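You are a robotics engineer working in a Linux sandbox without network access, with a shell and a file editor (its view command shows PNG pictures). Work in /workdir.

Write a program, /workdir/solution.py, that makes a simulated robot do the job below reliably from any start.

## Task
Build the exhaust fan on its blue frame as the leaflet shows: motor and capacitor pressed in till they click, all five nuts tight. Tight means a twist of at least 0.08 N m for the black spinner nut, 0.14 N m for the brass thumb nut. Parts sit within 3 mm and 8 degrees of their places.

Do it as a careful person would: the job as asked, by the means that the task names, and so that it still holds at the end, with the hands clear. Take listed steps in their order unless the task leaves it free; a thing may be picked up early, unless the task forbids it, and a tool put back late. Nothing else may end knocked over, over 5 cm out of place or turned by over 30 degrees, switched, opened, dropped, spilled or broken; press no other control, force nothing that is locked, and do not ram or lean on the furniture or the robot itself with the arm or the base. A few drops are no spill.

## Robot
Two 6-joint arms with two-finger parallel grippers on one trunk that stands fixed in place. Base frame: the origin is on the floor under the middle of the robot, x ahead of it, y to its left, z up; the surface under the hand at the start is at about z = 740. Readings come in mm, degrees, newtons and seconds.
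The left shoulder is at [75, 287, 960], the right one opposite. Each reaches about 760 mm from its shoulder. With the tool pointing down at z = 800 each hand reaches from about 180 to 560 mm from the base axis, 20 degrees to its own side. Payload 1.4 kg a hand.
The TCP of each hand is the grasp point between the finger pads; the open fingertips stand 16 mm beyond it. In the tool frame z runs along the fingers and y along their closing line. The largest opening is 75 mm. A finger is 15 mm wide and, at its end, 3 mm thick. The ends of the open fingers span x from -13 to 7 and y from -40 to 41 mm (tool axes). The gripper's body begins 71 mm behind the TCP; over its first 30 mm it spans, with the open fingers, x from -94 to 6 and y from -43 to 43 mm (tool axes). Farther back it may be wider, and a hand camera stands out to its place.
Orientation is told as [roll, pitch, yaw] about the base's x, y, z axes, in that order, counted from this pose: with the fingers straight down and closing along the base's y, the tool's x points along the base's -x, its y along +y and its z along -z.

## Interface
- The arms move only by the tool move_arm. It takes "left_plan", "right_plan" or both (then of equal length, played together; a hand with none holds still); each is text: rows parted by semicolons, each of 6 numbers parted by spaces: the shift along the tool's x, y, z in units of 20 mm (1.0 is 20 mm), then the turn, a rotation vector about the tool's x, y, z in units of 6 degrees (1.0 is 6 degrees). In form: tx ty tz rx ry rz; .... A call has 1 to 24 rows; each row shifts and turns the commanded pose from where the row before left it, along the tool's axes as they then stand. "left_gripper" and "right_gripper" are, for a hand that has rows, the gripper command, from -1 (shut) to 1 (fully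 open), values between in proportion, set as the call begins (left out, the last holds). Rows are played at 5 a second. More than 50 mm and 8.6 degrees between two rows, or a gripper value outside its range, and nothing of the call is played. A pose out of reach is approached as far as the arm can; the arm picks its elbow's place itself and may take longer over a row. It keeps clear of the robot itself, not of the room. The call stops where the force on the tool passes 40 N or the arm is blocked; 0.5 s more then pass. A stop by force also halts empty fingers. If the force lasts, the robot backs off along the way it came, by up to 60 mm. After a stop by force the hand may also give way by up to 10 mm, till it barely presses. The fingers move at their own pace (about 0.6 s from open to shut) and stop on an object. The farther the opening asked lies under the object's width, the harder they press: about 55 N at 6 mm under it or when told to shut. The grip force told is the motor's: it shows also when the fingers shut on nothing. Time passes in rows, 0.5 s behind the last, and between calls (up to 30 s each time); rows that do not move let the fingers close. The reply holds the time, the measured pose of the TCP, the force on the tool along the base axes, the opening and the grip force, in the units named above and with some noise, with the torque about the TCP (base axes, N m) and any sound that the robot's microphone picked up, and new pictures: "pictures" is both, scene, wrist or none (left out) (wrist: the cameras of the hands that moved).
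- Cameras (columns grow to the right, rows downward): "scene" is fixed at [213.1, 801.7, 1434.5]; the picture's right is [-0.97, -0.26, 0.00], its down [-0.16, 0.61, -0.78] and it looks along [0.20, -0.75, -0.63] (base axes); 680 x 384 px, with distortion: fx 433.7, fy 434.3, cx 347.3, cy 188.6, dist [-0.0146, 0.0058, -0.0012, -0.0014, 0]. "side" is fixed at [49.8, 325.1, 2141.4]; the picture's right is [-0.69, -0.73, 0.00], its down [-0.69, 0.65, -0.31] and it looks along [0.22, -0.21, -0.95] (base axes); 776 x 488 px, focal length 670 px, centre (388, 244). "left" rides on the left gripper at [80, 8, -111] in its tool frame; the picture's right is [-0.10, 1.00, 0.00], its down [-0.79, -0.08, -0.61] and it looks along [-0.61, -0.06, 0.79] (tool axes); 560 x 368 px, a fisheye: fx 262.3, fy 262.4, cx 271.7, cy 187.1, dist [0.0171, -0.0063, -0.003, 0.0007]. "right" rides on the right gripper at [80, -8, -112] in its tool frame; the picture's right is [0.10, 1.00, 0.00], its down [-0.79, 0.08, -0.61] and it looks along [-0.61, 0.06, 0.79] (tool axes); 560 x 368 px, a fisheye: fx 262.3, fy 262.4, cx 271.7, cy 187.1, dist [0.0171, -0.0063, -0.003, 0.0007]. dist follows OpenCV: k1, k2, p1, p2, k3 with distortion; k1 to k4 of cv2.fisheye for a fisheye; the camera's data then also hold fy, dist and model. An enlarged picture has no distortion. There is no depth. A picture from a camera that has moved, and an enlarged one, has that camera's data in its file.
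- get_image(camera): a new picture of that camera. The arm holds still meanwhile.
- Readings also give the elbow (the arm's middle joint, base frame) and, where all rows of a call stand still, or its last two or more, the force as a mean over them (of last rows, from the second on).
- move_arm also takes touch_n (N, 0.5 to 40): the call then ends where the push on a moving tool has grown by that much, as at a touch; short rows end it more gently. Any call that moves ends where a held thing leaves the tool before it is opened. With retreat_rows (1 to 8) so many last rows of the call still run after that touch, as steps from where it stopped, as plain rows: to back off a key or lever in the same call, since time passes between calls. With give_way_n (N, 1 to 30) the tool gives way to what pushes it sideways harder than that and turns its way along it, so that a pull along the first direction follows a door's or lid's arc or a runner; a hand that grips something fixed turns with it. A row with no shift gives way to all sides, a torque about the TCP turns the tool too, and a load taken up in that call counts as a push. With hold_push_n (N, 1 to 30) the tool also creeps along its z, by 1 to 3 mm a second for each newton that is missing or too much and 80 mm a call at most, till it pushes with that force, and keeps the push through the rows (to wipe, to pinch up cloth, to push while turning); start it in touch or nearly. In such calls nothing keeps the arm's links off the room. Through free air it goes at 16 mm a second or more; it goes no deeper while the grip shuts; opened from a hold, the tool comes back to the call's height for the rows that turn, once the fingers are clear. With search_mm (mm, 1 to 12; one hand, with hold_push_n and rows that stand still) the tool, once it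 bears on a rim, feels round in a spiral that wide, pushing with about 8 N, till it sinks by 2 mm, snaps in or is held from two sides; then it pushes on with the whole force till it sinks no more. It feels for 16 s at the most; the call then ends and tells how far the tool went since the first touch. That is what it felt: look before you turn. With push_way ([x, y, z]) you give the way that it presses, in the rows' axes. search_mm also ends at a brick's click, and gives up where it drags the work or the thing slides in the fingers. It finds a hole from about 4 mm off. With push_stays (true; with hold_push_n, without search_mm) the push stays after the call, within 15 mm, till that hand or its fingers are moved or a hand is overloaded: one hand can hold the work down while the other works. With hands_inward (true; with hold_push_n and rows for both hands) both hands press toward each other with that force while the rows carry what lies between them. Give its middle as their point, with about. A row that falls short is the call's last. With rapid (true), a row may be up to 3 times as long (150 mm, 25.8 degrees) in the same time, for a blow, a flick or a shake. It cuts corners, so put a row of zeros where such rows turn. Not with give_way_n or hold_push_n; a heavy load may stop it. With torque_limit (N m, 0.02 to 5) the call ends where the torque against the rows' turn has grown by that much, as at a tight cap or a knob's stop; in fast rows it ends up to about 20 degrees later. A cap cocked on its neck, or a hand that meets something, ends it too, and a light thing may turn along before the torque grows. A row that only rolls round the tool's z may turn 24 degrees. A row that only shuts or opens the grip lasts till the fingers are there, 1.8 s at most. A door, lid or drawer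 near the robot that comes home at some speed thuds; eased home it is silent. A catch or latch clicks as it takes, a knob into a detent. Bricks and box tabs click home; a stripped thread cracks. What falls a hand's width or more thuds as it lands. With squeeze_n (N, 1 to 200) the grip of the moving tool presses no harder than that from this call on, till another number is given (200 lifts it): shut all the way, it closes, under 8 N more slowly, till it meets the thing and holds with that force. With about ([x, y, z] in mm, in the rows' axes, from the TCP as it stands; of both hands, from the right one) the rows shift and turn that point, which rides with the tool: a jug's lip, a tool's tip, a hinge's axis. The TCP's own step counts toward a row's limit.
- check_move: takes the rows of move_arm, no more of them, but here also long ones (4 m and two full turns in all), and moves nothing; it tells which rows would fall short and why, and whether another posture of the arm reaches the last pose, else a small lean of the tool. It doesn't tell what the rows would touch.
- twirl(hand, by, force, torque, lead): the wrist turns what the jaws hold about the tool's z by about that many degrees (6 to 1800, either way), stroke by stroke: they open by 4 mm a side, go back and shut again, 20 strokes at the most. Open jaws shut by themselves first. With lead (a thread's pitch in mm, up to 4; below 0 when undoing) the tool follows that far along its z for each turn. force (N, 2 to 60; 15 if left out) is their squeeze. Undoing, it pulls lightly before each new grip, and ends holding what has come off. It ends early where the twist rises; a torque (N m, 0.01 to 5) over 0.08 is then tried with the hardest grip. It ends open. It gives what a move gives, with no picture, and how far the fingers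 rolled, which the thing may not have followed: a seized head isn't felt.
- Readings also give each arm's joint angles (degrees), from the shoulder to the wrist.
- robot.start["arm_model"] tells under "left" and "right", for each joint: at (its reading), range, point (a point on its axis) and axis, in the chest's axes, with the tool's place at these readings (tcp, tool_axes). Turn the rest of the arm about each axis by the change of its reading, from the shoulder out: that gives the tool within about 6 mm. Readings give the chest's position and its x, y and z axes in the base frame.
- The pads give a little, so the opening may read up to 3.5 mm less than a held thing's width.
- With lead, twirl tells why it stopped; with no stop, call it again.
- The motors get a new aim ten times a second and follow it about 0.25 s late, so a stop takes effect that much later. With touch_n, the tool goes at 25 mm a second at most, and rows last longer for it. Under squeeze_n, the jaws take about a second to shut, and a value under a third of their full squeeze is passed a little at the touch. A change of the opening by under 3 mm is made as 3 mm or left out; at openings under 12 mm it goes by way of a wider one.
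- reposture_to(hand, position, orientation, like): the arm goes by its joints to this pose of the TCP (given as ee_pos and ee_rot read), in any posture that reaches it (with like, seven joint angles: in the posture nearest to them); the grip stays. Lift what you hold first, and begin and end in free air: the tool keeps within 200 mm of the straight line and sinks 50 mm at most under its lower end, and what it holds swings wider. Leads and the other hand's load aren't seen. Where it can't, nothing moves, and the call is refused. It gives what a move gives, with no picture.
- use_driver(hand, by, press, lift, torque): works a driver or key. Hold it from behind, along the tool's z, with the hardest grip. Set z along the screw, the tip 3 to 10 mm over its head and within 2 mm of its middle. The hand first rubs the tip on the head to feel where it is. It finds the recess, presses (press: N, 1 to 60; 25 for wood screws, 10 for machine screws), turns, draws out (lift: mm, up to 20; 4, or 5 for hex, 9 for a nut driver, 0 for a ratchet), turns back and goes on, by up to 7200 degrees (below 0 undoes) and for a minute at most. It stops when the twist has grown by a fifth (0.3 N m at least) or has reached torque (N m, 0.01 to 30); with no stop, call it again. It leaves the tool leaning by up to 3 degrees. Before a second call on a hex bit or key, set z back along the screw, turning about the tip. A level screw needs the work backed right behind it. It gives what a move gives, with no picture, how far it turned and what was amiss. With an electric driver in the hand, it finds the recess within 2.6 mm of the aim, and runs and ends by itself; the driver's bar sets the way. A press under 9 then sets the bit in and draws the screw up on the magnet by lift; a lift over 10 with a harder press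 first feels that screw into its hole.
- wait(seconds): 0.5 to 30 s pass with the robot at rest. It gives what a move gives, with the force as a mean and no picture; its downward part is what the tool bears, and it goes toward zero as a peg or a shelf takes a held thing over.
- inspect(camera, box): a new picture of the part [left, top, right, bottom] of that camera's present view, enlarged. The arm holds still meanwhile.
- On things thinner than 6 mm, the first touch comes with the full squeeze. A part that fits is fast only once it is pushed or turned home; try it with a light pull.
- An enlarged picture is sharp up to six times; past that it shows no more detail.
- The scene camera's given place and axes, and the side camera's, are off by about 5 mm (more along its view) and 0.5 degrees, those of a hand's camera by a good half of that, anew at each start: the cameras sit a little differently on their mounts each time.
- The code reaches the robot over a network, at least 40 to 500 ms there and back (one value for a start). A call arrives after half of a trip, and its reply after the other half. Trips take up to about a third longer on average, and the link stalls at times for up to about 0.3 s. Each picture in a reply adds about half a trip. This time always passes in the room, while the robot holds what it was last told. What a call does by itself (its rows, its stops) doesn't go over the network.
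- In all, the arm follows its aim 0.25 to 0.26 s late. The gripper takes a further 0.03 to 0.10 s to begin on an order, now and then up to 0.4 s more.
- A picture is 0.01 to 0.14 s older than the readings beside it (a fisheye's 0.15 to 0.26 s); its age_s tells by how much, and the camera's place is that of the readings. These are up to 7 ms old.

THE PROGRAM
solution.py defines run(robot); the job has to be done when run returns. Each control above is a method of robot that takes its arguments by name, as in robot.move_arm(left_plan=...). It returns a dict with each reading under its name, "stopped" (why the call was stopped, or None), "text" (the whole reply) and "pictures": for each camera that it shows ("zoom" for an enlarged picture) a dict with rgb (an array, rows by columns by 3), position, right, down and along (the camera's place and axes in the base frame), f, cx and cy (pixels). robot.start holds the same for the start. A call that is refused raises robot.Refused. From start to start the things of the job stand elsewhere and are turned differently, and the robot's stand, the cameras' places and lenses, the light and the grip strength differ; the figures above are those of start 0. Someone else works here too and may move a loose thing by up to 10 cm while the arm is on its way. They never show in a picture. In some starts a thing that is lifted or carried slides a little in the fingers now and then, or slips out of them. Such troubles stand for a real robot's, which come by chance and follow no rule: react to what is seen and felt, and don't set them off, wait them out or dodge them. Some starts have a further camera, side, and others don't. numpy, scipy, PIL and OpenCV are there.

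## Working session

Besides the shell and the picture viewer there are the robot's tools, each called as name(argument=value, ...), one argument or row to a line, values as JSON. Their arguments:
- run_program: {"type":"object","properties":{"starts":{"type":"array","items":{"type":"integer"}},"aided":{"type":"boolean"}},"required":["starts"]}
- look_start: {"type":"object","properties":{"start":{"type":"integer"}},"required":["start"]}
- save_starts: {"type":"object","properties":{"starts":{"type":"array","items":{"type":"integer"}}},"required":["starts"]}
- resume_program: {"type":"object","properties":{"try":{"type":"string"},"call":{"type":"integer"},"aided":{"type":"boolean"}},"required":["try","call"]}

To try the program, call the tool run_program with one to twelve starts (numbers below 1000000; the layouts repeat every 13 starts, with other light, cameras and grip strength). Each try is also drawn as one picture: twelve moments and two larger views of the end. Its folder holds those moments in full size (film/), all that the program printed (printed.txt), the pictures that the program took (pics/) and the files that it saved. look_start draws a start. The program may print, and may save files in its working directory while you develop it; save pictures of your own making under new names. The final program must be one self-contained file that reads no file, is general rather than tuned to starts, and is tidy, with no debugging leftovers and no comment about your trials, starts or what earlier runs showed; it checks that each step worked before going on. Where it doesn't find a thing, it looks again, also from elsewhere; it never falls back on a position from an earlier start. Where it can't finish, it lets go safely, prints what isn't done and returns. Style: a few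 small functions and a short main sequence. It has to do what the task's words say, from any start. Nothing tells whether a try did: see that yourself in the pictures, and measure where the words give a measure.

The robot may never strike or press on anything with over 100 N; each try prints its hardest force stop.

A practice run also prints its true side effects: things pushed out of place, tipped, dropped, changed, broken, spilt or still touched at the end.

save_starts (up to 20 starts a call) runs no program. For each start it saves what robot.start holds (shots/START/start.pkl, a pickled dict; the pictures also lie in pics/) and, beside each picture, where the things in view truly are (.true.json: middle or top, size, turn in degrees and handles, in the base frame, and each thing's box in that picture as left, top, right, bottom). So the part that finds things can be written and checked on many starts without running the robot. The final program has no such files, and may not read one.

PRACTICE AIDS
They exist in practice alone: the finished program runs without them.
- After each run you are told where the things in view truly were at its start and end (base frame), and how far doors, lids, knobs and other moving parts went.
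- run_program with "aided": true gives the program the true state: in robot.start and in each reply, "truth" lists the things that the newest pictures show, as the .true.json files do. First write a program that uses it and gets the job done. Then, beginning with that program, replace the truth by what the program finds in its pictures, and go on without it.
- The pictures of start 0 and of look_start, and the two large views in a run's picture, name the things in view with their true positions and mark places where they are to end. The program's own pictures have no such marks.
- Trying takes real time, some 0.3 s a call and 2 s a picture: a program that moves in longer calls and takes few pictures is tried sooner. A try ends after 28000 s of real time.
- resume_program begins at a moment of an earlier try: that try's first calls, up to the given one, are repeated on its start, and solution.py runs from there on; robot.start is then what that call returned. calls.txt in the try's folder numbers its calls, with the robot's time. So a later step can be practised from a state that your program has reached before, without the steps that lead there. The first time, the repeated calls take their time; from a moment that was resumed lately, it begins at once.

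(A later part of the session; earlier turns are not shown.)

```bash
cd /workdir && cat src/75_bench.py src/80_survey.py
```

```text
# ---------------------------------------------------------------- what stands on the table

CELL, CORNER, CELLS = 2.0, np.array([0.0, -700.0]), (450, 700)
MARGINS = (1, 3, 5, 10)  # in cells


def cells_of(points):
    cells = np.clip(((points[..., :2] - CORNER) / CELL).round().astype(int), 0, np.array(CELLS) - 1)
    return cells[..., 0], cells[..., 1]


def depth_in(mask):
    return cv2.distanceTransform(mask.astype(np.uint8), cv2.DIST_L2, 5)


def disc(radius):
    return cv2.getStructuringElement(cv2.MORPH_ELLIPSE, (2 * int(radius) + 1,) * 2)


GROUND = np.stack([*(np.indices(CELLS) * CELL + CORNER[:, None, None]), np.full(CELLS, TABLE)], -1)
ROBOT_HEIGHTS = np.select([GROUND[..., 0] < 120, GROUND[..., 0] < 170], [1240, 852], TABLE)  # its posts and its deck


class Bench:
    """The hands, the frame, the board and the parts, as last seen."""

    def __init__(self, hands):
        self.hands, self.frame, self.board, self.parts = hands, Part(FRAME, None), None, []
        self.stations = []  # the sightings from which the hands are calibrated
        self.site = None  # where the frame is to stand
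        self.votes = np.zeros(CELLS, int)  # how much more often each cell was seen to be the table's top than not

    @property
    def bare(self):
        return self.votes > 0

    @property
    def things(self):
        return [self.frame] + self.parts + ([self.board] if self.board else [])

    @property
    def built(self):
        return [part for part in self.parts if part.seat is not None]

    def loose(self, kind):
        return [part for part in self.parts if part.kind is kind and part.seat is None]

    def built_in(self, kind):
        return next((part for part in self.built if part.kind is kind), None)

    def put(self, thing, place):
        thing.place = place
        for part in self.built if thing is self.frame else []:
            part.place = place @ part.seat

    def heights(self, *without):
        """A map of how high the things stand. Where the table ends at the back, the leaflet leans."""
        leaflet = np.minimum(1.5 * CELL * depth_in(~self.bare), 250) * (GROUND[..., 0] > 570)
        heights = (ROBOT_HEIGHTS + leaflet).astype(np.float32)
        for thing in self.things:
            if thing not in without and thing.held is None:
                points = carry(thing.place, thing.shape.fine_points).astype(np.float32)
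                np.maximum.at(heights, cells_of(points), points[:, 2])
        return heights

    def reliefs(self, *without):
        """The map of heights, with the things grown by each of the margins."""
        heights = self.heights(*without)
        return [cv2.dilate(heights, disc(margin)) for margin in MARGINS]

    def floor(self, point):
        on_board = self.board and BOARD.shape.distance(carry(inverse(self.board.place), [[*point[:2], TABLE + 4]]))[0] < 0
        return TABLE + (8 if on_board else 0)

    def grounded(self, thing):
        """The thing's pose, put right in height so that it rests on what is under it."""
        return raised(thing.place, self.floor(thing.middle) - thing.points[:, 2].min())

    def blockers(self, *without):
        return [(thing.shape, thing.place) for thing in self.things
                if thing not in without and thing.held is None and thing.kind is not BOARD]

    def room(self, *without):
        """A map of how far it is to the nearest thing, step or edge."""
        heights = self.heights(*without)
        for shape, place in self.blockers(*without):
            cv2.fillConvexPoly(heights, cv2.convexHull(np.int32(np.c_[cells_of(carry(place, shape.points))[::-1]])), 0)
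        return sum(depth_in(self.bare & (abs(heights - level) < 1)) for level in (TABLE, TABLE + 8)) * CELL


# ---------------------------------------------------------------- finding the parts

SURVEY_SPOTS = [(320, 280), (570, 250), (540, 30), (310, 30), (330, -130), (290, -310), (470, -300), (650, -290), (570, -120)]
SURVEY_LOOKS = [(330, 0, 0), (290, 50, 15), (400, -50, 0)]
LIKELY, SURE = 0.42, 0.62
SEED_COLOURS = [("white",), ("blue",), ("red",), ("grey", "black"), ("yellow",)]


@dataclass
class Find:
    part: Part
    mark: float
    eye: np.ndarray


def around(points, reach):
    return np.vstack([points + reach * way for way in np.r_[np.eye(3), -np.eye(3)]])


def table_pixels(view):
    """The pixels that show the table's top or things that lie on it."""
    _, labels, stats, _ = cv2.connectedComponentsWithStats(view.colours["wood"].astype(np.uint8), connectivity=4)
    wood = view.colours["wood"] & (stats[labels, cv2.CC_STAT_AREA] > 1500)
    return depth_in(depth_in(~np.pad(wood, 80)) < 70)[80:-80, 80:-80] > 72


def note_bare(bench, view, table):
    near = (norm(GROUND - view.eye, 2) < 520) & ((GROUND - view.eye) @ view.camera[:3, 2] > 0.5 * norm(GROUND - view.eye, 2))
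    points = GROUND[near & (ROBOT_HEIGHTS == TABLE)]
    points = points[view.shows(points)]
    points = points[~view.blocked(points, 3)]
    columns, rows = view.pixels(points).round().astype(int).T
    bench.votes[cells_of(points)] += np.where(table[rows, columns], 1, -1)


def patches(view, mask):
    """The near patches of a mask that no known thing accounts for: for each a point behind it, and its size."""
    mask = np.zeros(mask.shape, np.uint8)
    mask[rows, columns] = ~view.blocked(ground_points(view, np.c_[columns, rows], TABLE), 3)
    for pixels in blobs(cv2.morphologyEx(mask, cv2.MORPH_OPEN, disc(2))):
        centre, radius = cv2.minEnclosingCircle(pixels.astype(np.float32))
        point = ground_points(view, (pixels.mean(0) + centre) / 2, TABLE)[0]
        if norm(point - view.eye) < 470 and point[0] > 180 and abs(point[1]) < 520 and view.shows(point[None], min(radius, 25))[0]:
            yield point, (2 * radius + 1) / view.scale(point)


def clash(a, b):
    return norm(a.middle - b.middle) < 19 or min(
        one.shape.distance(carry(inverse(one.place), [other.middle]))[0] for one, other in ((a, b), (b, a))) < 2


def best_of(bench, finds, least):
    """The best marked finds that don't overlap, and no more of a kind than there are."""
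    chosen = []
    for find in sorted(finds, key=lambda find: -find.mark):
        parts = bench.built + [other.part for other in chosen]
        if (find.mark > least and sum(part.kind is find.part.kind for part in parts) < find.part.kind.count
                and not any(clash(part, find.part) for part in parts)):
            chosen.append(find)
    return chosen


def lacking(bench):
    return [kind for kind in LOOSE_KINDS if sum(part.kind is kind for part in bench.parts) < kind.count]


def wood_around(view, part):
    """How much of the ground in sight right round a part is wood."""
    outline = cv2.convexHull(view.pixels(part.points).astype(np.int32))
    away = depth_in(cv2.fillConvexPoly(np.ones(view.size[::-1], np.uint8), outline, 0)) / view.scale(part.middle)
    pixels = np.argwhere((away > 3) & (away < 7))[::9, ::-1]
    pixels = pixels[~view.blocked(ground_points(view, pixels, TABLE), 2)] if len(pixels) else pixels
    return np.mean(np.r_[view.colours["wood"][pixels[:, 1], pixels[:, 0]], 1])


def credence(view, part):
    """How much a good fit says: any straight edge looks a little like a lying part, most of all like a spacer."""
    upright, lying = (1.15, 0.6) if part.kind is SPACER else (1, 1)
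    return upright if part.tilt < 20 else lying * np.clip(2 * wood_around(view, part) - 0.5, 0.4, 1)


def identify(bench, hand, kinds, point):
    """Tries each of the kinds on what lies before a point of the table."""
    reach = max(kind.shape.reach for kind in kinds)
    view = hand.zoom(around(point[None], 1.25 * reach + 30))
    view.blockers += bench.blockers()
    for kind in kinds:
        floor = bench.floor(point) if bench.board or kind is not SPACER else TABLE + 8
        guesses = list(resting_poses(kind, view, view.pixels(point)[0], floor))
        place, mark = examine(kind, view, guesses, 9 + kind.shape.reach / 2.5)
        if mark > LIKELY:
            part = read_label(Part(kind, place), view)
            yield Find(part, mark * credence(view, part), view.eye)


def scan(bench, hand, finds):
    """Examines the coloured patches in view that may be parts not yet surely found."""
    view = hand.wide_view()
    table = table_pixels(view)
    note_bare(bench, view, table)
    for colours in SEED_COLOURS:
        view.blockers = hand.view_blockers() + bench.blockers()
        for point, size in patches(view, table & np.any([view.colours[colour] for colour in colours], 0)):
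            view.blockers = bench.blockers()
            kinds = [kind for kind in lacking(bench) if kind.colour in colours and kind.patch[0] < size < kind.patch[1]]
            if kinds and not view.blocked(point[None], 1)[0]:
                finds += identify(bench, hand, kinds, point)
                bench.parts = bench.built + [find.part for find in best_of(bench, finds, SURE)]


def make_way(bench, hand):
    for other in bench.hands:
        if other is not hand:
            park(other)


def look_with_nearer_hand(bench, point, *how):
    hand = bench.hands[0 if point[1] > 0 else 1]
    make_way(bench, hand)
    look(hand, (*point[:2], TABLE), *how)
    return hand


def find_board(bench):
    """Fits the board on whose pegs the spacers come."""
    feet = np.array([part.place[:3, 3] for part in bench.loose(SPACER)]).reshape(-1, 3)
    if not bench.board and not len(feet):
        return
    guess = bench.board.place if bench.board else pose(np.r_[np.median(feet, 0)[:2] - (45, 0), TABLE])
    hand = look_with_nearer_hand(bench, guess[:3, 3], 330)
    view = hand.zoom(around(carry(guess, BOARD.shape.points[::7]), 30))
    view.blockers += bench.blockers()
    bench.board = Part(BOARD, refit(BOARD, guess, [view], 45, 21, [10, 10, 1, 0.3, 0.3, 6])[0])


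def survey(bench):
    """Finds all loose parts anew; what is missing or doubtful after one round is sought from other sides."""
    finds = []
    for how, least in zip(SURVEY_LOOKS, (SURE, (SURE + LIKELY) / 2, LIKELY)):
        bench.parts = bench.built + [find.part for find in best_of(bench, finds, SURE)]
        for spot in SURVEY_SPOTS:
            if lacking(bench) or not bench.board:
                scan(bench, look_with_nearer_hand(bench, spot, *how), finds)
        bench.parts = bench.built + [find.part for find in best_of(bench, finds, least)]
        if not lacking(bench):
            break
    find_board(bench)
    for find in best_of(bench, finds, least):
        part, ray = find.part, find.eye - find.part.middle
        part.place = moved(part.place, ray / ray[2] * (bench.floor(part.middle) - part.points[:, 2].min()))
        if part.middle[0] > 500:  # the leaflet is not where a part lies
            bench.votes[norm(GROUND[..., :2] - part.middle[:2], 2) < min(part.shape.reach, 50) + 15] = 9
```

```bash
cd /workdir && cat src/50_hand.py src/78_plan.py
```

```text
# ---------------------------------------------------------------- moving a hand

FULLY_OPEN = 74.9
GEAR_PLAY = np.array([0.15, 0, 0, 0.1, 0.1, 0.08])  # how far each link can trail its motor
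FRICTION_TRAIL = np.array([0.06, 0.3, 0.2, 0.35, 0, 0.4])  # how far each sliding motor trails its aim
EAGERNESS = np.array([0.5, 0.5, 0.5, 0, 0, 0])  # by how many rows each joint follows sooner than the wrist


def row_text(before, after):
    step = inverse(before) @ after
    return " ".join("%.5f" % value for value in np.r_[step[:3, 3] / 20, turn_of(step) / 6])


def too_long(path, rapid):
    """Whether a step between these poses is more than a row can do."""
    changes = np.array(list(map(change_to, path, path[1:]))) / (3 if rapid else 1)
    return norm(changes[:, :3], 1).max() > 49 or norm(changes[:, 3:], 1).max() > 8.4


def halved(start, path):
    return [joints for a, b in zip([start, *path], path) for joints in ((a + b) / 2, b)]


def nearest_on(path, reading):
    """Where along its path a stopped arm now aims."""
    between = [moved(a, change_to(b, a) * share) for a, b in zip(path, path[1:]) for share in np.linspace(0, 1, 25)]
    return min(between, key=lambda aim: norm(change_to(aim, reading)))


def in_step(start, path):
    """The path with the big joints held back, so that they keep time with the slower wrist."""
    if len(path) < 3:
        return path
    path = np.vstack([start, path, path[-1]])
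    return path[1:] - EAGERNESS * np.diff(path, axis=0)


class Hand:
    """One arm. Its poses are true ones: the readings corrected by the errors found in calibration."""

    def __init__(self, robot, side):
        self.robot, self.side, self.reply = robot, side, robot.start
        self.errors = np.zeros(12)  # six joint offsets, a shift of the shoulder, a turn of the camera
        self.aim, self.angles = self.reading, joints_for(side, self.reading)
        self.mount = inverse(self.reading) @ camera_pose(robot.start["pictures"][side])
        self.lens = robot.start["pictures"][side]
        self.gains = white_balance(self.lens["rgb"])
        self.load, self.plan, self.at_rest = None, None, True

    @property
    def reading(self):
        roll, pitch, yaw = self.reply[self.side + "_ee_rot"]
        return pose(self.reply[self.side + "_ee_pos"], turn(z=yaw) @ turn(y=pitch) @ turn(x=roll) @ FINGERS_DOWN)

    @property
    def opening(self):
        return self.reply[self.side + "_width"]

    @property
    def force(self):
        return np.array(self.reply[self.side + "_ft_force"])

    @property
    def twist(self):
        return self.reply[self.side + "_wrist_torque"][2]

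    @property
    def strain(self):
        """How far the hand is from where it is aimed."""
        return change_to(self.aim, self.reading)

    @property
    def tool(self):
        return self.corrected(self.angles)

    @property
    def goal(self):
        return self.corrected(joints_for(self.side, self.aim))

    def corrected(self, angles):
        return pose(self.errors[6:9]) @ forward(self.side, angles + self.errors[:6])

    def joints(self, tool):
        return joints_for(self.side, pose(-self.errors[6:9]) @ tool) - self.errors[:6]

    def slack(self, tool):
        """How many degrees the joint nearest to its limit has left at a pose."""
        joints = self.joints(tool)
        return np.minimum(joints - JOINT_LOW, JOINT_HIGH - joints).min(-1)

    def camera_at(self, tool):
        return tool @ pose(rotation=turn(*self.errors[9:])) @ self.mount

    def call(self, control, **arguments):
        try:
            self.reply, self.at_rest = getattr(self.robot, control)(**arguments), control == "wait"
        except self.robot.Refused as refusal:
            raise Trouble("the robot refused a call: %s" % refusal)
        if self.load and any(sound in str(self.reply.get("heard")) for sound in ("snap", "click")):
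            self.load.clicked = True
        motors = joints_for(self.side, self.reading)
        self.angles = np.clip(self.angles, motors - GEAR_PLAY, motors + GEAR_PLAY)
        return self.reply

    def rest(self):
        if not self.at_rest:
            self.call("wait", seconds=0.5)

    def play(self, path, opening=None, **options):
        """Plays joint angles as rows. Gives the reason if the arm was stopped."""
        if opening is not None:
            options[self.side + "_gripper"] = float(np.clip(2 * opening / FULLY_OPEN - 1, -1, 1))
        for first in range(0, len(path), 23):
            start = joints_for(self.side, self.aim)
            rows = in_step(start, np.clip(path[first:first + 23], JOINT_LOW, JOINT_HIGH))
            part = [self.aim] + [forward(self.side, joints) for joints in rows]
            if too_long(part, options.get("rapid")) and len(path) < 400:
                return self.play(halved(start, path[first:]), **options)
            options[self.side + "_plan"] = ";".join(map(row_text, part, part[1:]))
            stopped = self.call("move_arm", **options)["stopped"]
            self.aim = part[-1]
            if stopped:
                self.aim = self.reading if "measured" in stopped else nearest_on(part, self.reading)
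                return stopped
            if "out of reach" in self.reply["text"] or norm(self.strain[:3]) > 40:
                self.aim = self.reading
                raise OutOfReach("the %s arm could not go where it was sent" % self.side)
        return None

    def straight(self, start, end, step):
        change = change_to(end, start)
        count = int(max(norm(change[:3]) / step, norm(change[3:]) / min(7.5, step))) + 1
        return [self.joints(moved(start, change * (k + 1) / count)) for k in range(count)]

    def swung(self, start, end, step=40):
        first, last = self.joints(start), self.joints(end)
        for count in itertools.count(1 + int(abs(last - first).max() / 8)):
            path = np.linspace(first, last, count + 1)
            tools = [forward(self.side, joints) for joints in path]
            changes = np.array(list(map(change_to, tools, tools[1:])))
            if norm(changes[:, :3], 1).max() < step and norm(changes[:, 3:], 1).max() < 8:
                return list(path[1:])

    def shift(self, change, step=12, **options):
        return self.play(self.straight(self.goal, moved(self.goal, change), step), **options)

    def move(self, tool, step=12, **options):
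        """Goes straight by what is missing to the pose."""
        return self.shift(change_to(tool, self.tool), step, **options)

    def stay(self, rows=1, **options):
        return self.play([self.joints(self.goal)] * rows, **options)

    def relax(self):
        if norm(self.strain[:3]) > 3 or norm(self.strain[3:]) > 1.5:
            self.shift(-self.strain - np.r_[2 * UP, 0, 0, 0])

    def nudge(self, change):
        self.shift(change)
        if norm(self.strain[:3]) > 30 or self.strain[2] < -18:
            raise Trouble("something is in the way of the %s hand" % self.side)

    def settle(self, tool, within, tries=4):
        gain, before = 0.9, np.zeros(6)
        for _ in range(tries):
            change = change_to(tool, self.tool)
            if norm(change[:3]) < within and norm(change[3:]) < within + 0.3:
                break
            gain *= 0.6 if change[:3] @ before[:3] < 0 else 1
            self.nudge(change * [1, 1, 1, 0.6, 0.6, 0.6] * gain)
            before = change

    def sink_to(self, tool, within, way=UP, tries=6):
        """Comes down to the pose in ever shorter steps: joints that keep sliding one way stick less."""
        for _ in range(tries):
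            change = change_to(tool, self.tool)
            height = -change[:3] @ way
            aside = change[:3] + height * way
            if norm(aside) < within and abs(height) < 1.5:
                break
            self.nudge(np.r_[0.6 * aside - 0.55 * height * way, 0.5 * change[3:]])

    def holds(self):
        return self.load is not None and -4.5 < self.opening - self.plan.width < 1.2

    def check_load(self):
        if not self.holds():
            raise Trouble("the %s has slipped out of the fingers" % self.load.kind.name)

    def view_blockers(self):
        return hand_shapes(self.tool, self.opening) + ([(self.load.shape, self.tool @ self.load.held)] if self.load else [])

    def view(self, picture):
        balanced = np.clip(picture["rgb"] * self.gains, 0, 255).round().astype(np.uint8)
        return View(dict(picture, rgb=balanced), self.camera_at(self.tool), self.view_blockers())

    def zoom(self, points):
        """An enlarged picture that holds the points."""
        self.rest()
        lens = View(self.lens, self.camera_at(self.tool))
        pixels = lens.pixels(points)
        low, high = pixels.min(0), pixels.max(0)
        size = np.clip((high - low).max(), 80, lens.size[1])
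        corner = np.clip((low + high - size) / 2, 0, lens.size - size)
        reply = self.robot.inspect(camera=self.side, box=[int(v) for v in np.r_[corner, corner + size]])
        return self.view(reply["pictures"]["zoom"])

    def wide_view(self):
        self.rest()
        return self.view(self.robot.get_image(camera=self.side)["pictures"][self.side])


# ---------------------------------------------------------------- choosing grips and routes

FINGERTIP = 16.3
SPINS = np.arange(0, 360, 10)
NEVER = 1e6


@dataclass
class Grips:
    """Ways to hold a kind of part: one row for each style, one column for each spin about the part's axis."""
    tools: np.ndarray  # the tool's poses in the part's axes
    widths: np.ndarray
    leans: np.ndarray  # of the fingers from the part's axis
    costs: np.ndarray


@dataclass
class Plan:
    hand: Hand
    part: Part
    choice: tuple  # the style and the spin of the grip
    goal: np.ndarray  # where the part is to go
    final: bool

    @property
    def grip(self):
        return grips_for(self.part.kind).tools[self.choice]

    @property
    def width(self):
        return grips_for(self.part.kind).widths[self.choice[0]]

    @property
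    def opening(self):
        return opening_for(self.part.kind, self.width)


def opening_for(kind, width):
    return min(FULLY_OPEN, width + 2 * kind.room)


@cache
def finger_points(opening):
    tip, root = (Shape(Block(piece)) for piece in (FINGER_TIP, FINGER_ROOT))
    points = np.vstack([tip.points, root.points[::3]]) + [0, opening / 2, 0]
    return np.vstack([points, points * [1, -1, 1]])


BODY_POINTS = np.vstack([point for shape in (PALM, CAMERA) for point in (shape.skin(19), shape.points[::40])])


def spread(tools, points):
    """The points of a hand at each of a stack of tool poses."""
    return points @ tools[:, :3, :3].transpose(0, 2, 1) + tools[:, None, :3, 3]


@cache
def grips_for(kind):
    def pinch(z, overreach, axes):
        return pose((0, kind.pinch_aside, z), axes) @ pose((0, 0, overreach - FINGERTIP))

    most = 150 if len(kind.tilts) > 1 else 50
    styles = [(pinch(z, overreach, tool_axes(0, lean)), kind.width, lean, rank + abs(lean) / 25)
              for rank, (z, overreach) in enumerate(kind.pinches) for lean in range(-most, most + 1, 5)]
    length = 2 * kind.shape.middle[2]
    if 90 in kind.tilts and length < 60:
        styles += [(pinch(length / 2, 5, turn(x=way) @ FINGERS_DOWN), length, 90, 6) for way in (90, -90)]
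    tools = np.array([[spun(spin) @ style[0] for spin in SPINS] for style in styles])
    widths, leans, costs = (np.array(column, float) for column in list(zip(*styles))[1:])
    costs = np.repeat(costs[:, None], len(SPINS), 1)
    period = kind.symmetry // 10 or 1
    for row, width in enumerate(widths):
        fingers = finger_points(opening_for(kind, width))
        away = [kind.shape.distance(spread(tools[row, :period], points).reshape(-1, 3)).reshape(period, -1).min(1)
                for points in (fingers[fingers[:, 2] > -5], fingers[fingers[:, 2] <= -5], BODY_POINTS)]
        clear = (away[0] > 1) & (away[1] > 3) & (away[2] > 9)
        costs[row] += np.tile(np.where(clear, 0, NEVER), len(SPINS) // period)
    if kind.pinch_aside:
        costs[:, SPINS % 90 != 0] = NEVER
    return Grips(tools, widths, leans, costs)


def gaps(tools, points, reliefs):
    """How high the points of a hand stay above each relief, at each of the tool's poses."""
    points = spread(tools, points)
    cells = cells_of(points)
    return np.array([(points[..., 2] - relief[cells]).min(1) for relief in reliefs])


def grip_costs(hand, kind, place, reliefs, rise=40):
    """What each grip costs for a part at a place, when the hand comes down from the given rise."""
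    grips = grips_for(kind)
    tools = place @ grips.tools
    rows, columns = np.nonzero((grips.costs < NEVER) & (tools[..., 2, 2] < -0.52) & (abs(tools[..., 2, 1]) < 0.66))
    tools = tools[rows, columns]
    slack = np.minimum(hand.slack(tools), hand.slack(pose(rise * UP) @ tools))
    costs = np.full(grips.costs.shape, NEVER)
    for width in set(grips.widths):
        chosen = (slack > 3) & (grips.widths[rows] == width)
        opened, shut, body = (gaps(tools[chosen], points, reliefs) for points in (
            finger_points(opening_for(kind, width)), finger_points(width), BODY_POINTS))
        crowding = np.dot([NEVER, 6, 2, 0.7], opened < 1.4) + np.dot([NEVER, 3], shut[:2] < 1.4)
        crowding += NEVER * (body[2] < 3) + 3 * (body[3] < 12)
        costs[rows[chosen], columns[chosen]] = crowding + np.maximum(28 - slack[chosen], 0) ** 2 / 100
    return costs + grips.costs + 8 * abs((place @ grips.tools)[..., 2, 1])


def can_grip(bench, kind, place, reliefs):
    return any(grip_costs(hand, kind, place, reliefs).min() < NEVER for hand in bench.hands)


def lying(place):
    """The rotation of a part laid down with its top toward x."""
    over = place[:3, :3] if abs(place[2, 2]) < 0.7 else turn(y=90)
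    return turn(z=-bearing(over[:, 2])) @ over


def resting(kind, spot, rotation):
    return pose(spot - UP * (kind.shape.points @ rotation[2]).min(), rotation) @ pose(-kind.shape.middle * [0, 0, rotation[2, 2] < 0.7])


def free_spots(bench, part, keep_clear=None):
    """Some places, well apart, where the part could be set down."""
    room = bench.room(part) * (1 if keep_clear is None else ~keep_clear(GROUND))
    room = depth_in(room > 0) * CELL - part.shape.reach
    barred = (room < 6) | (abs(GROUND[..., 1]) > 460) | (GROUND[..., 0] > 620)
    merit = np.minimum(room, 35) - np.maximum(abs(GROUND[..., 1]) - 320, 0) / 2 - NEVER * barred
    spots = []
    for x, y in itertools.product((280, 400, 500), (-240, -120, 0, 120, 240)):
        scores = merit - 0.2 * norm(GROUND[..., :2] - (x, y), 2)
        spot = GROUND.reshape(-1, 3)[scores.argmax()].copy()
        if scores.max() > -NEVER / 2 and all(norm(spot[:2] - other[:2]) > 60 for other in spots):
            spots.append(np.r_[spot[:2], bench.floor(spot)])
    return spots


def cheapest(starts, ends, symmetry):
    """The best grip for going from one table of costs to another: its cost, hand, style, spin and further spin."""
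    shifts = range(0, len(SPINS), symmetry // 10 or 1)
    total = starts + np.min([np.roll(ends, -shift, -1) for shift in shifts], 0)
    hand, style, spin = np.unravel_index(total.argmin(), total.shape)
    shift = min(shifts, key=lambda shift: ends[hand, style, (spin + shift) % len(SPINS)])
    return total.min(), hand, style, spin, shift


def plan_move(bench, part, goals, symmetry, rise=40, dislike=lambda hand, tools: 0, keep_clear=None):
    """The first move of the best route that takes the part to one of the goals, by way of free spots if need be.
    dislike gives further costs for the tool's poses at a goal."""
    kind, reliefs, grips = part.kind, bench.reliefs(part), grips_for(part.kind)

    def costs_at(place, rise=40):
        return np.array([grip_costs(hand, kind, place, reliefs, rise) for hand in bench.hands])

    def options(start, targets):
        for place, ends, freedom, rest in targets:
            cost, *choice = cheapest(start, ends, freedom)
            yield cost + rest, place, rest == 0, choice

    def best(start, targets):
        return min(options(start, targets), key=lambda option: option[0], default=(NEVER, None, False, [0] * 4))

    targets = [(goal, costs_at(goal, rise) + [dislike(hand, goal @ grips.tools) + 0 * grips.costs for hand in bench.hands],
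                symmetry, 0) for goal in goals]
    here = costs_at(bench.grounded(part) if part.seat is None else part.place)
    if best(here, targets)[0] > 12:
        spots = free_spots(bench, part, keep_clear)
        stages = [[resting(kind, spot, np.eye(3)) for spot in spots]]
        if part.tilt > 20:
            stages.append([resting(kind, spot, turn(z=yaw) @ lying(part.place)) for spot in spots for yaw in range(0, 360, 30)])
        for stage, freedom in zip(stages, (0, kind.symmetry)):
            tables = [(place, costs_at(place)) for place in stage]
            onward = [(place, table, freedom, 8 + best(table, targets)[0]) for place, table in tables]
            targets += sorted(onward, key=lambda target: target[3])[:16]
    cost, place, final, (hand, style, spin, shift) = best(here, targets)
    if cost >= NEVER:
        raise Trouble("no grip takes the %s to its place" % kind.name)
    return Plan(bench.hands[hand], part, (style, spin), place @ spun(SPINS[shift]), final)


def plan_unloading(bench, plan):
    """The plan with a free spot for its goal, where the part is to rest the way it did before."""
    part, reliefs = plan.part, bench.reliefs(plan.part)
    goals = [resting(part.kind, spot, turn(z=yaw) @ part.place[:3, :3])
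             for spot in free_spots(bench, part) for yaw in range(0, 360, 30)]
    goal = min([bench.grounded(part)] + goals, key=lambda goal: grip_costs(plan.hand, part.kind, goal, reliefs)[plan.choice])
    return replace(plan, goal=goal, final=False)
```

```bash
cd /workdir && cat src/82_handle.py src/90_main.py
```

```text
# ---------------------------------------------------------------- picking up and setting down

def picture_of(bench, hand, points, *without):
    view = hand.zoom(points)
    view.blockers += bench.blockers(*without)
    return view


def sight(bench, hand, thing, reach):
    """Looks at a thing from where the hand is, and notes its pose. Tells if it is there."""
    view = picture_of(bench, hand, around(thing.points[::5], reach), thing)
    place, mark = None, 0
    for height in (0, -5, 5):
        if mark < 0.55:
            found = examine(thing.kind, view, [raised(bench.grounded(thing), height)], reach)
            place, mark = found if found[1] > mark else (place, mark)
    if mark > 0.35:
        bench.put(thing, place)
        read_label(thing, view)
    return mark > 0.35


def sight_load(hand, view):
    """Notes how the held part sits between the fingers; it may have slid or swung. Tells how well it showed."""
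    part, tool = hand.load, hand.tool
    view = copy(view)
    view.blockers = hand_shapes(tool, hand.opening)
    doubt, axes = [2, 1, 2, 1.5, 3, 1.5], tool[:3, :3]
    place, share = fit_well(part.shape, tool @ part.held, view, doubt, 14, axes)
    if share < 0.55:
        ray = unit(hand.mount[:3, 3] * [-1, 0, -1])
        guesses = [tool @ pose(depth * ray, turn(y=swing)) @ part.held
                   for depth in range(-8, 21, 4) for swing in range(-36, 37, 6)]
        for guess in slide(part.shape, guesses, view, 18, ways=view.camera[:3, :2].T)[:5]:
            other, other_share = fit_well(part.shape, guess, view, doubt, 9, axes)
            if other_share > share + 0.05 and abs(change_to(other, place)[:3] @ axes[:, 1]) < 4:
                place, share = other, other_share
    if part.kind is MOTOR:  # it may also have turned about its shaft
        turned = fit_well(part.shape, key_turned_right(view, place), view, doubt, 7, axes)
        place, share = max((place, share), turned, key=lambda result: result[1])
    if share > 0.35:
        part.held = inverse(tool) @ place
    return share


def load_points(hand):
    return around(carry(hand.tool @ hand.load.held, hand.load.shape.points[::5]), 10)


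def way_out(tool):
    """The direction that is as nearly upward as the fingers can go without moving sideways."""
    return unit(UP - tool[2, 1] * tool[:3, 1])


def backed_off(tool, distance):
    return moved(tool, distance * way_out(tool))


def standing_off(bench, hand, tool, opening):
    """The pose backed off so far that the fingers meet nothing when the arm arrives a little wide of it."""
    relief = bench.reliefs()[2]
    for distance in range(40, 140, 5):
        fingers = carry(backed_off(tool, distance), finger_points(opening))
        if (fingers[:, 2] - relief[cells_of(fingers)]).min() > 14:
            break
    return within_reach(hand, backed_off(tool, distance))


def grasp(plan, place):
    """Comes down from just above the part, and shuts the fingers on it."""
    hand, part, tool = plan.hand, plan.part, place @ plan.grip
    hand.sink_to(tool, 1.2, way_out(tool))
    held = inverse(hand.tool) @ place
    held[1, 3] = inverse(plan.grip)[1, 3]
    hand.stay(opening=0)
    hand.stay()
    hand.load, hand.plan, part.held = part, plan, held
    if not hand.holds():
        raise Trouble("the fingers missed the %s" % part.kind.name)


def pick(bench, plan):
    """Takes the part. Tells if it did: one that lies otherwise than planned needs a new plan."""
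    hand, part, planned = plan.hand, plan.part, plan.part.place
    above = standing_off(bench, hand, planned @ plan.grip, plan.opening)
    travel(hand, above, opening=plan.opening)
    for within, reach in ((3, 20), (1.5, 5)):
        hand.settle(above, within)
        if not sight(bench, hand, part, reach):
            raise Trouble("the %s is not where it was" % part.kind.name)
        above = backed_off(part.place @ plan.grip, 17)
        if abs(change_to(part.place, planned)).max() > 12 or hand.slack(above) < 3:
            return False
    grasp(plan, part.place)
    hand.shift(40 * UP, 10)
    hand.check_load()
    return True


def let_go(bench, hand):
    hand.relax()
    part, hand.load = hand.load, None
    bench.put(part, hand.tool @ part.held if part.seat is None else bench.frame.place @ part.seat)
    part.held = None
    hand.stay(opening=hand.plan.opening)


def set_down(bench, plan):
    hand, part = plan.hand, plan.part
    travel(hand, raised(plan.goal, 35) @ inverse(part.held))
    sight_load(hand, hand.zoom(load_points(hand)))
    hand.sink_to(raised(plan.goal, 5) @ inverse(part.held), 2)
    hand.shift((change_to(plan.goal, hand.tool @ part.held)[2] - 4) * UP, 3)
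    hand.check_load()
    let_go(bench, hand)
    bench.put(part, plan.goal)
    hand.move(standing_off(bench, hand, hand.tool, plan.opening), 10)
    if not sight(bench, hand, part, 10):
        raise Trouble("the %s did not stay where it was put" % part.kind.name)


def fetch(bench, part, goals, symmetry, **wishes):
    """Gets the part into a hand that can take it to one of the goals, setting it down on the way if need be."""
    for _ in range(7):
        plan = plan_move(bench, part, goals, symmetry, **wishes)
        make_way(bench, plan.hand)
        if pick(bench, plan):
            if plan.final:
                return plan
            set_down(bench, plan)
    raise Trouble("the %s could not be brought into reach" % part.kind.name)


def put_aside(bench, part, keep_clear, will_do=lambda kind, place: True):
    rotation = np.eye(3) if part.tilt < 20 else part.place[:3, :3]
    spots = [resting(part.kind, spot, rotation) for spot in free_spots(bench, part, keep_clear)]
    goals = [spot for spot in spots if will_do(part.kind, spot)] or spots
    set_down(bench, fetch(bench, part, goals, 0, keep_clear=keep_clear))


def within_grasp(bench, part):
    return can_grip(bench, part.kind, bench.grounded(part), bench.reliefs(part))


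def make_room(bench, part):
    """Takes the loose things next to a part away, till the fingers can get at it."""
    def near(points):
        return norm(points[..., :2] - part.middle[:2], -1) < part.shape.reach + 70

    for other in sorted(bench.parts, key=lambda other: norm(other.points - part.middle, 1).min()):
        if other is not part and other.seat is None and near(other.points).any():
            if not within_grasp(bench, part) and within_grasp(bench, other):
                put_aside(bench, other, near)


# ---------------------------------------------------------------- bringing the frame within reach

def stud_points(frame):
    return carry(frame, [(*stud, 0) for stud in STUDS])


def covers(frame, points, margin):
    return abs(carry(inverse(frame), points)[..., :2]).max(-1) < 80 + margin


def choose_site(bench):
    """A place for the frame at which a hand can stand upright over every stud, with little in the way."""
    light = [part for part in bench.parts if part.kind not in (DUCT, GUARD, SPACER)]
    room, inland = (depth_in(mask) * CELL for mask in (bench.heights(bench.frame, *light) == TABLE, bench.bare))
    plate = np.array(list(itertools.product(np.linspace(-80, 80, 17), np.linspace(-80, 80, 17), [0])))
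    outlines = [part.points[::10] for part in light]

    def cost(site):
        far = {side: norm((stud_points(site) - SHOULDER[side])[:, :2], 1) for side in SHOULDER}
        strain = {side: np.maximum(far[side] - 400, 0) ** 2 / 1000 + NEVER * (far[side] > 450) for side in far}
        gap, footing = room[cells_of(carry(site, plate))].min(), inland[cells_of(stud_points(site))].min()
        if gap < 8 or footing < 8:
            return NEVER
        return (np.minimum(strain["right"], strain["left"] + 2).sum() + sum(max(far[side].mean() - 450, 0) for side in far) / 10
                + max(25 - gap, 0) / 4 + max(45 - footing, 0) ** 2 / 100 + max(260 - stud_points(site)[:, 0].min(), 0) / 12
                + sum(2 * covers(site, outline, 12).any() for outline in outlines))

    sites = [pose((x, y, TABLE), turn(z=yaw)) for x in range(260, 421, 5) for y in range(-200, 201, 10)
             for yaw in range(0, 90, 15)]
    site = min(sites, key=cost)
    if cost(site) >= NEVER:
        raise Trouble("there is no room to work on the frame")
    return site


def clear_site(bench, site):
    """Takes away the parts that lie on the site, or so near it that the fan would keep the fingers from them."""
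    def in_the_way(points):
        return covers(site, points, 25) | covers(bench.frame.place, points, 10)

    future = copy(bench)
    future.frame, future.parts = Part(FAN, site), []
    stays_in_reach = partial(can_grip, bench, reliefs=future.reliefs())
    for part in sorted(bench.parts, key=lambda part: -part.shape.reach):
        if part.seat is None and part.kind not in (DUCT, GUARD, SPACER) and covers(site, part.points, 100).any():
            if covers(site, part.points, 12).any() or not stays_in_reach(part.kind, bench.grounded(part)):
                make_room(bench, part)
                put_aside(bench, part, in_the_way, stays_in_reach)


def bring_frame(bench):
    site = choose_site(bench)
    clear_site(bench, site)
    make_room(bench, bench.frame)
    plan = fetch(bench, bench.frame, [site], 90)
    set_down(bench, plan)
    bench.site = plan.goal


# ---------------------------------------------------------------- one step of the leaflet

def awkwardness(bench, step, hand, tools):
    """Costs for grips that turn the camera from the frame, that lean far, or that cannot roll all round a nut."""
    behind = ((bench.frame.place[:3, 3] - tools[..., :3, 3]) * tools[..., :3, 0])[..., :2].sum(-1)
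    stiff = (tools[..., 2, 2] > -0.999) | (hand.joints(tools)[..., 2].min(-1, keepdims=True) < JOINT_LOW[2] + 4)
    lean = np.degrees(np.arccos(np.minimum(-tools[..., 2, 2], 1)))
    return 0.04 * np.maximum(behind + 30, 0) + np.maximum(lean - 20, 0) + NEVER * step.screws * stiff


def next_step(bench, kind):
    """Of the empty places for a kind of part, the one that is hardest to reach."""
    empty = [step for step in STEPS if step.kind is kind and all(part.step is not step for part in bench.built)]
    return max(empty, key=lambda step: min(norm((bench.frame.place @ step.seat)[:3, 3] - at) for at in SHOULDER.values()))


def put_in(bench, step):
    """Fetches a part and puts it on its guides. Gives the hand, which still holds it."""
    if not bench.loose(step.kind):
        raise Trouble("no %s was found" % step.kind.name)
    part = min(bench.loose(step.kind), key=lambda part: (not within_grasp(bench, part), norm(part.middle - bench.frame.middle)))
    make_room(bench, part)
    goal = bench.frame.place @ step.seat
    plan = fetch(bench, part, [goal], step.kind.symmetry, rise=step.entry + 20, dislike=partial(awkwardness, bench, step))
    seat, part.rise, part.fast = step.seat @ inverse(goal) @ plan.goal, step.stall, not step.stall
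    try:
        insert(bench, plan.hand, step, seat)
    except Trouble:
        if not plan.hand.holds() and norm(change_to(plan.hand.tool @ part.held, bench.frame.place @ seat)[:2]) < 4:
            part.seat, part.step = seat, step  # it may have slipped onto its guides, which is checked next
        raise
    part.seat, part.step = seat, step
    return plan.hand


def shows_on_guides(bench, hand, part):
    view = hand.zoom(np.vstack([around(bench.frame.points[::5], 15), part.points]))
    follow_frame(bench, hand, [view], 45, 24)
    view.blockers = hand.view_blockers() + bench.blockers(part)
    place, share = fit_well(part.shape, raised(part.place, part.rise), view, [1, 1, 3, 0.5, 0.5, 2], 8)
    return share * colour_share(view, part.kind, place) > 0.3 and len(view.edges_of(part.shape, place)) > 25


def check_on_guides(bench, part):
    """Looks at a part from several sides; if it never shows where it was put, it counts as loose again."""
    if not any(shows_on_guides(bench, look_with_nearer_hand(bench, part.middle, *how), part) for how in SURVEY_LOOKS):
        part.seat = part.step = None
        raise Trouble("the %s is not in its place" % part.kind.name)


def take_hold_again(bench, part):
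    """Grips a part that is on its guides but not yet fast."""
    plan = plan_move(bench, part, [part.place], 360, dislike=partial(awkwardness, bench, part.step))
    hand = plan.hand
    make_way(bench, hand)
    travel(hand, raised(part.place, 45) @ plan.grip, opening=plan.opening)
    follow_frame(bench, hand, [hand.zoom(bench.frame.points[::5])])
    hand.settle(raised(part.place, 22) @ plan.grip, 1.5)
    try:
        grasp(plan, raised(part.place, part.rise))
    except Trouble:
        if hand.opening < 4:
            part.seat = part.step = None
        raise
    return hand


def make_fast(bench, hand):
    part = hand.load
    if part.step.snaps:
        press_home(bench, hand, part.seat)
    if part.step.screws:
        screw_down(bench, hand, part.seat)
    part.fast = True
    let_go(bench, hand)
    hand.shift(45 * UP)
    if not shows_on_guides(bench, hand, part):
        check_on_guides(bench, part)
    part.done = True


def install(bench, kind):
    """Builds in the next part of a kind, or finishes the one that a mishap left half done."""
    part = next((part for part in bench.built if not part.done), None)
    if not part:
        return make_fast(bench, put_in(bench, next_step(bench, kind)))
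    check_on_guides(bench, part)
    if not part.fast:
        make_fast(bench, take_hold_again(bench, part))
    part.done = True


# ---------------------------------------------------------------- after a mishap

MISHAPS = (Trouble, ValueError, IndexError, ArithmeticError, cv2.error)  # a picture that shows too little can break a fit


def free_hand(bench, hand):
    """Sets down what the hand still carries, and takes it up and aside."""
    hand.rest()
    if hand.holds() and hand.load.seat is None:
        with suppress(*MISHAPS):
            set_down(bench, plan_unloading(bench, hand.plan))
    if hand.load:
        let_go(bench, hand)
    park(hand)


def find_frame(bench):
    """Looks for the frame round the place where it was last known to be, and then all over the table."""
    near = bench.frame.place
    for how, hand in itertools.product(SURVEY_LOOKS, bench.hands[::1 if near[1, 3] > 0 else -1]):
        bench.put(bench.frame, pose((*near[:2, 3], TABLE), turn(z=bearing(near[:, 0]))))
        make_way(bench, hand)
        look(hand, bench.frame.place[:3, 3], *how)
        with suppress(Trouble):
            follow_frame(bench, hand, [hand.zoom(around(bench.frame.points[::5], 90))], 120, 45)
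            if follow_frame(bench, hand, [hand.zoom(around(bench.frame.points[::5], 10))]) > 0.55:
                return
    calibrate(bench)


def take_stock(bench):
    for hand in bench.hands:
        free_hand(bench, hand)
    if bench.stations:
        find_frame(bench)
        survey(bench)
    if bench.site is not None and not bench.built and norm(change_to(bench.site, bench.frame.place)[:2]) > 25:
        bring_frame(bench)


def persevere(bench, job):
    """Does a job; after each mishap it looks at everything anew and tries again. Gives the trouble if it has to give up."""
    last = None
    for _ in range(7):
        try:
            if last:
                take_stock(bench)
            job(bench)
            return None
        except MISHAPS as trouble:
            last = trouble
    return last


# ---------------------------------------------------------------- the whole job

JOBS = [("finding the frame", calibrate), ("finding the parts", survey), ("bringing the frame near", bring_frame),
        ("measuring the frame", calibrate), ("finding the parts again", survey),
        *((step.kind.name, partial(install, kind=step.kind)) for step in STEPS)]


def run(robot):
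    bench = Bench([Hand(robot, side) for side in SHOULDER])
    for k, (name, job) in enumerate(JOBS):
        trouble = persevere(bench, job)
        if trouble:
            print("Stopped, because %s. Not done: %s." % (trouble, ", ".join(name for name, _ in JOBS[k:])))
            break
    else:
        print("The fan is built.")
    for hand in bench.hands:
        with suppress(*MISHAPS):
            free_hand(bench, hand)
```

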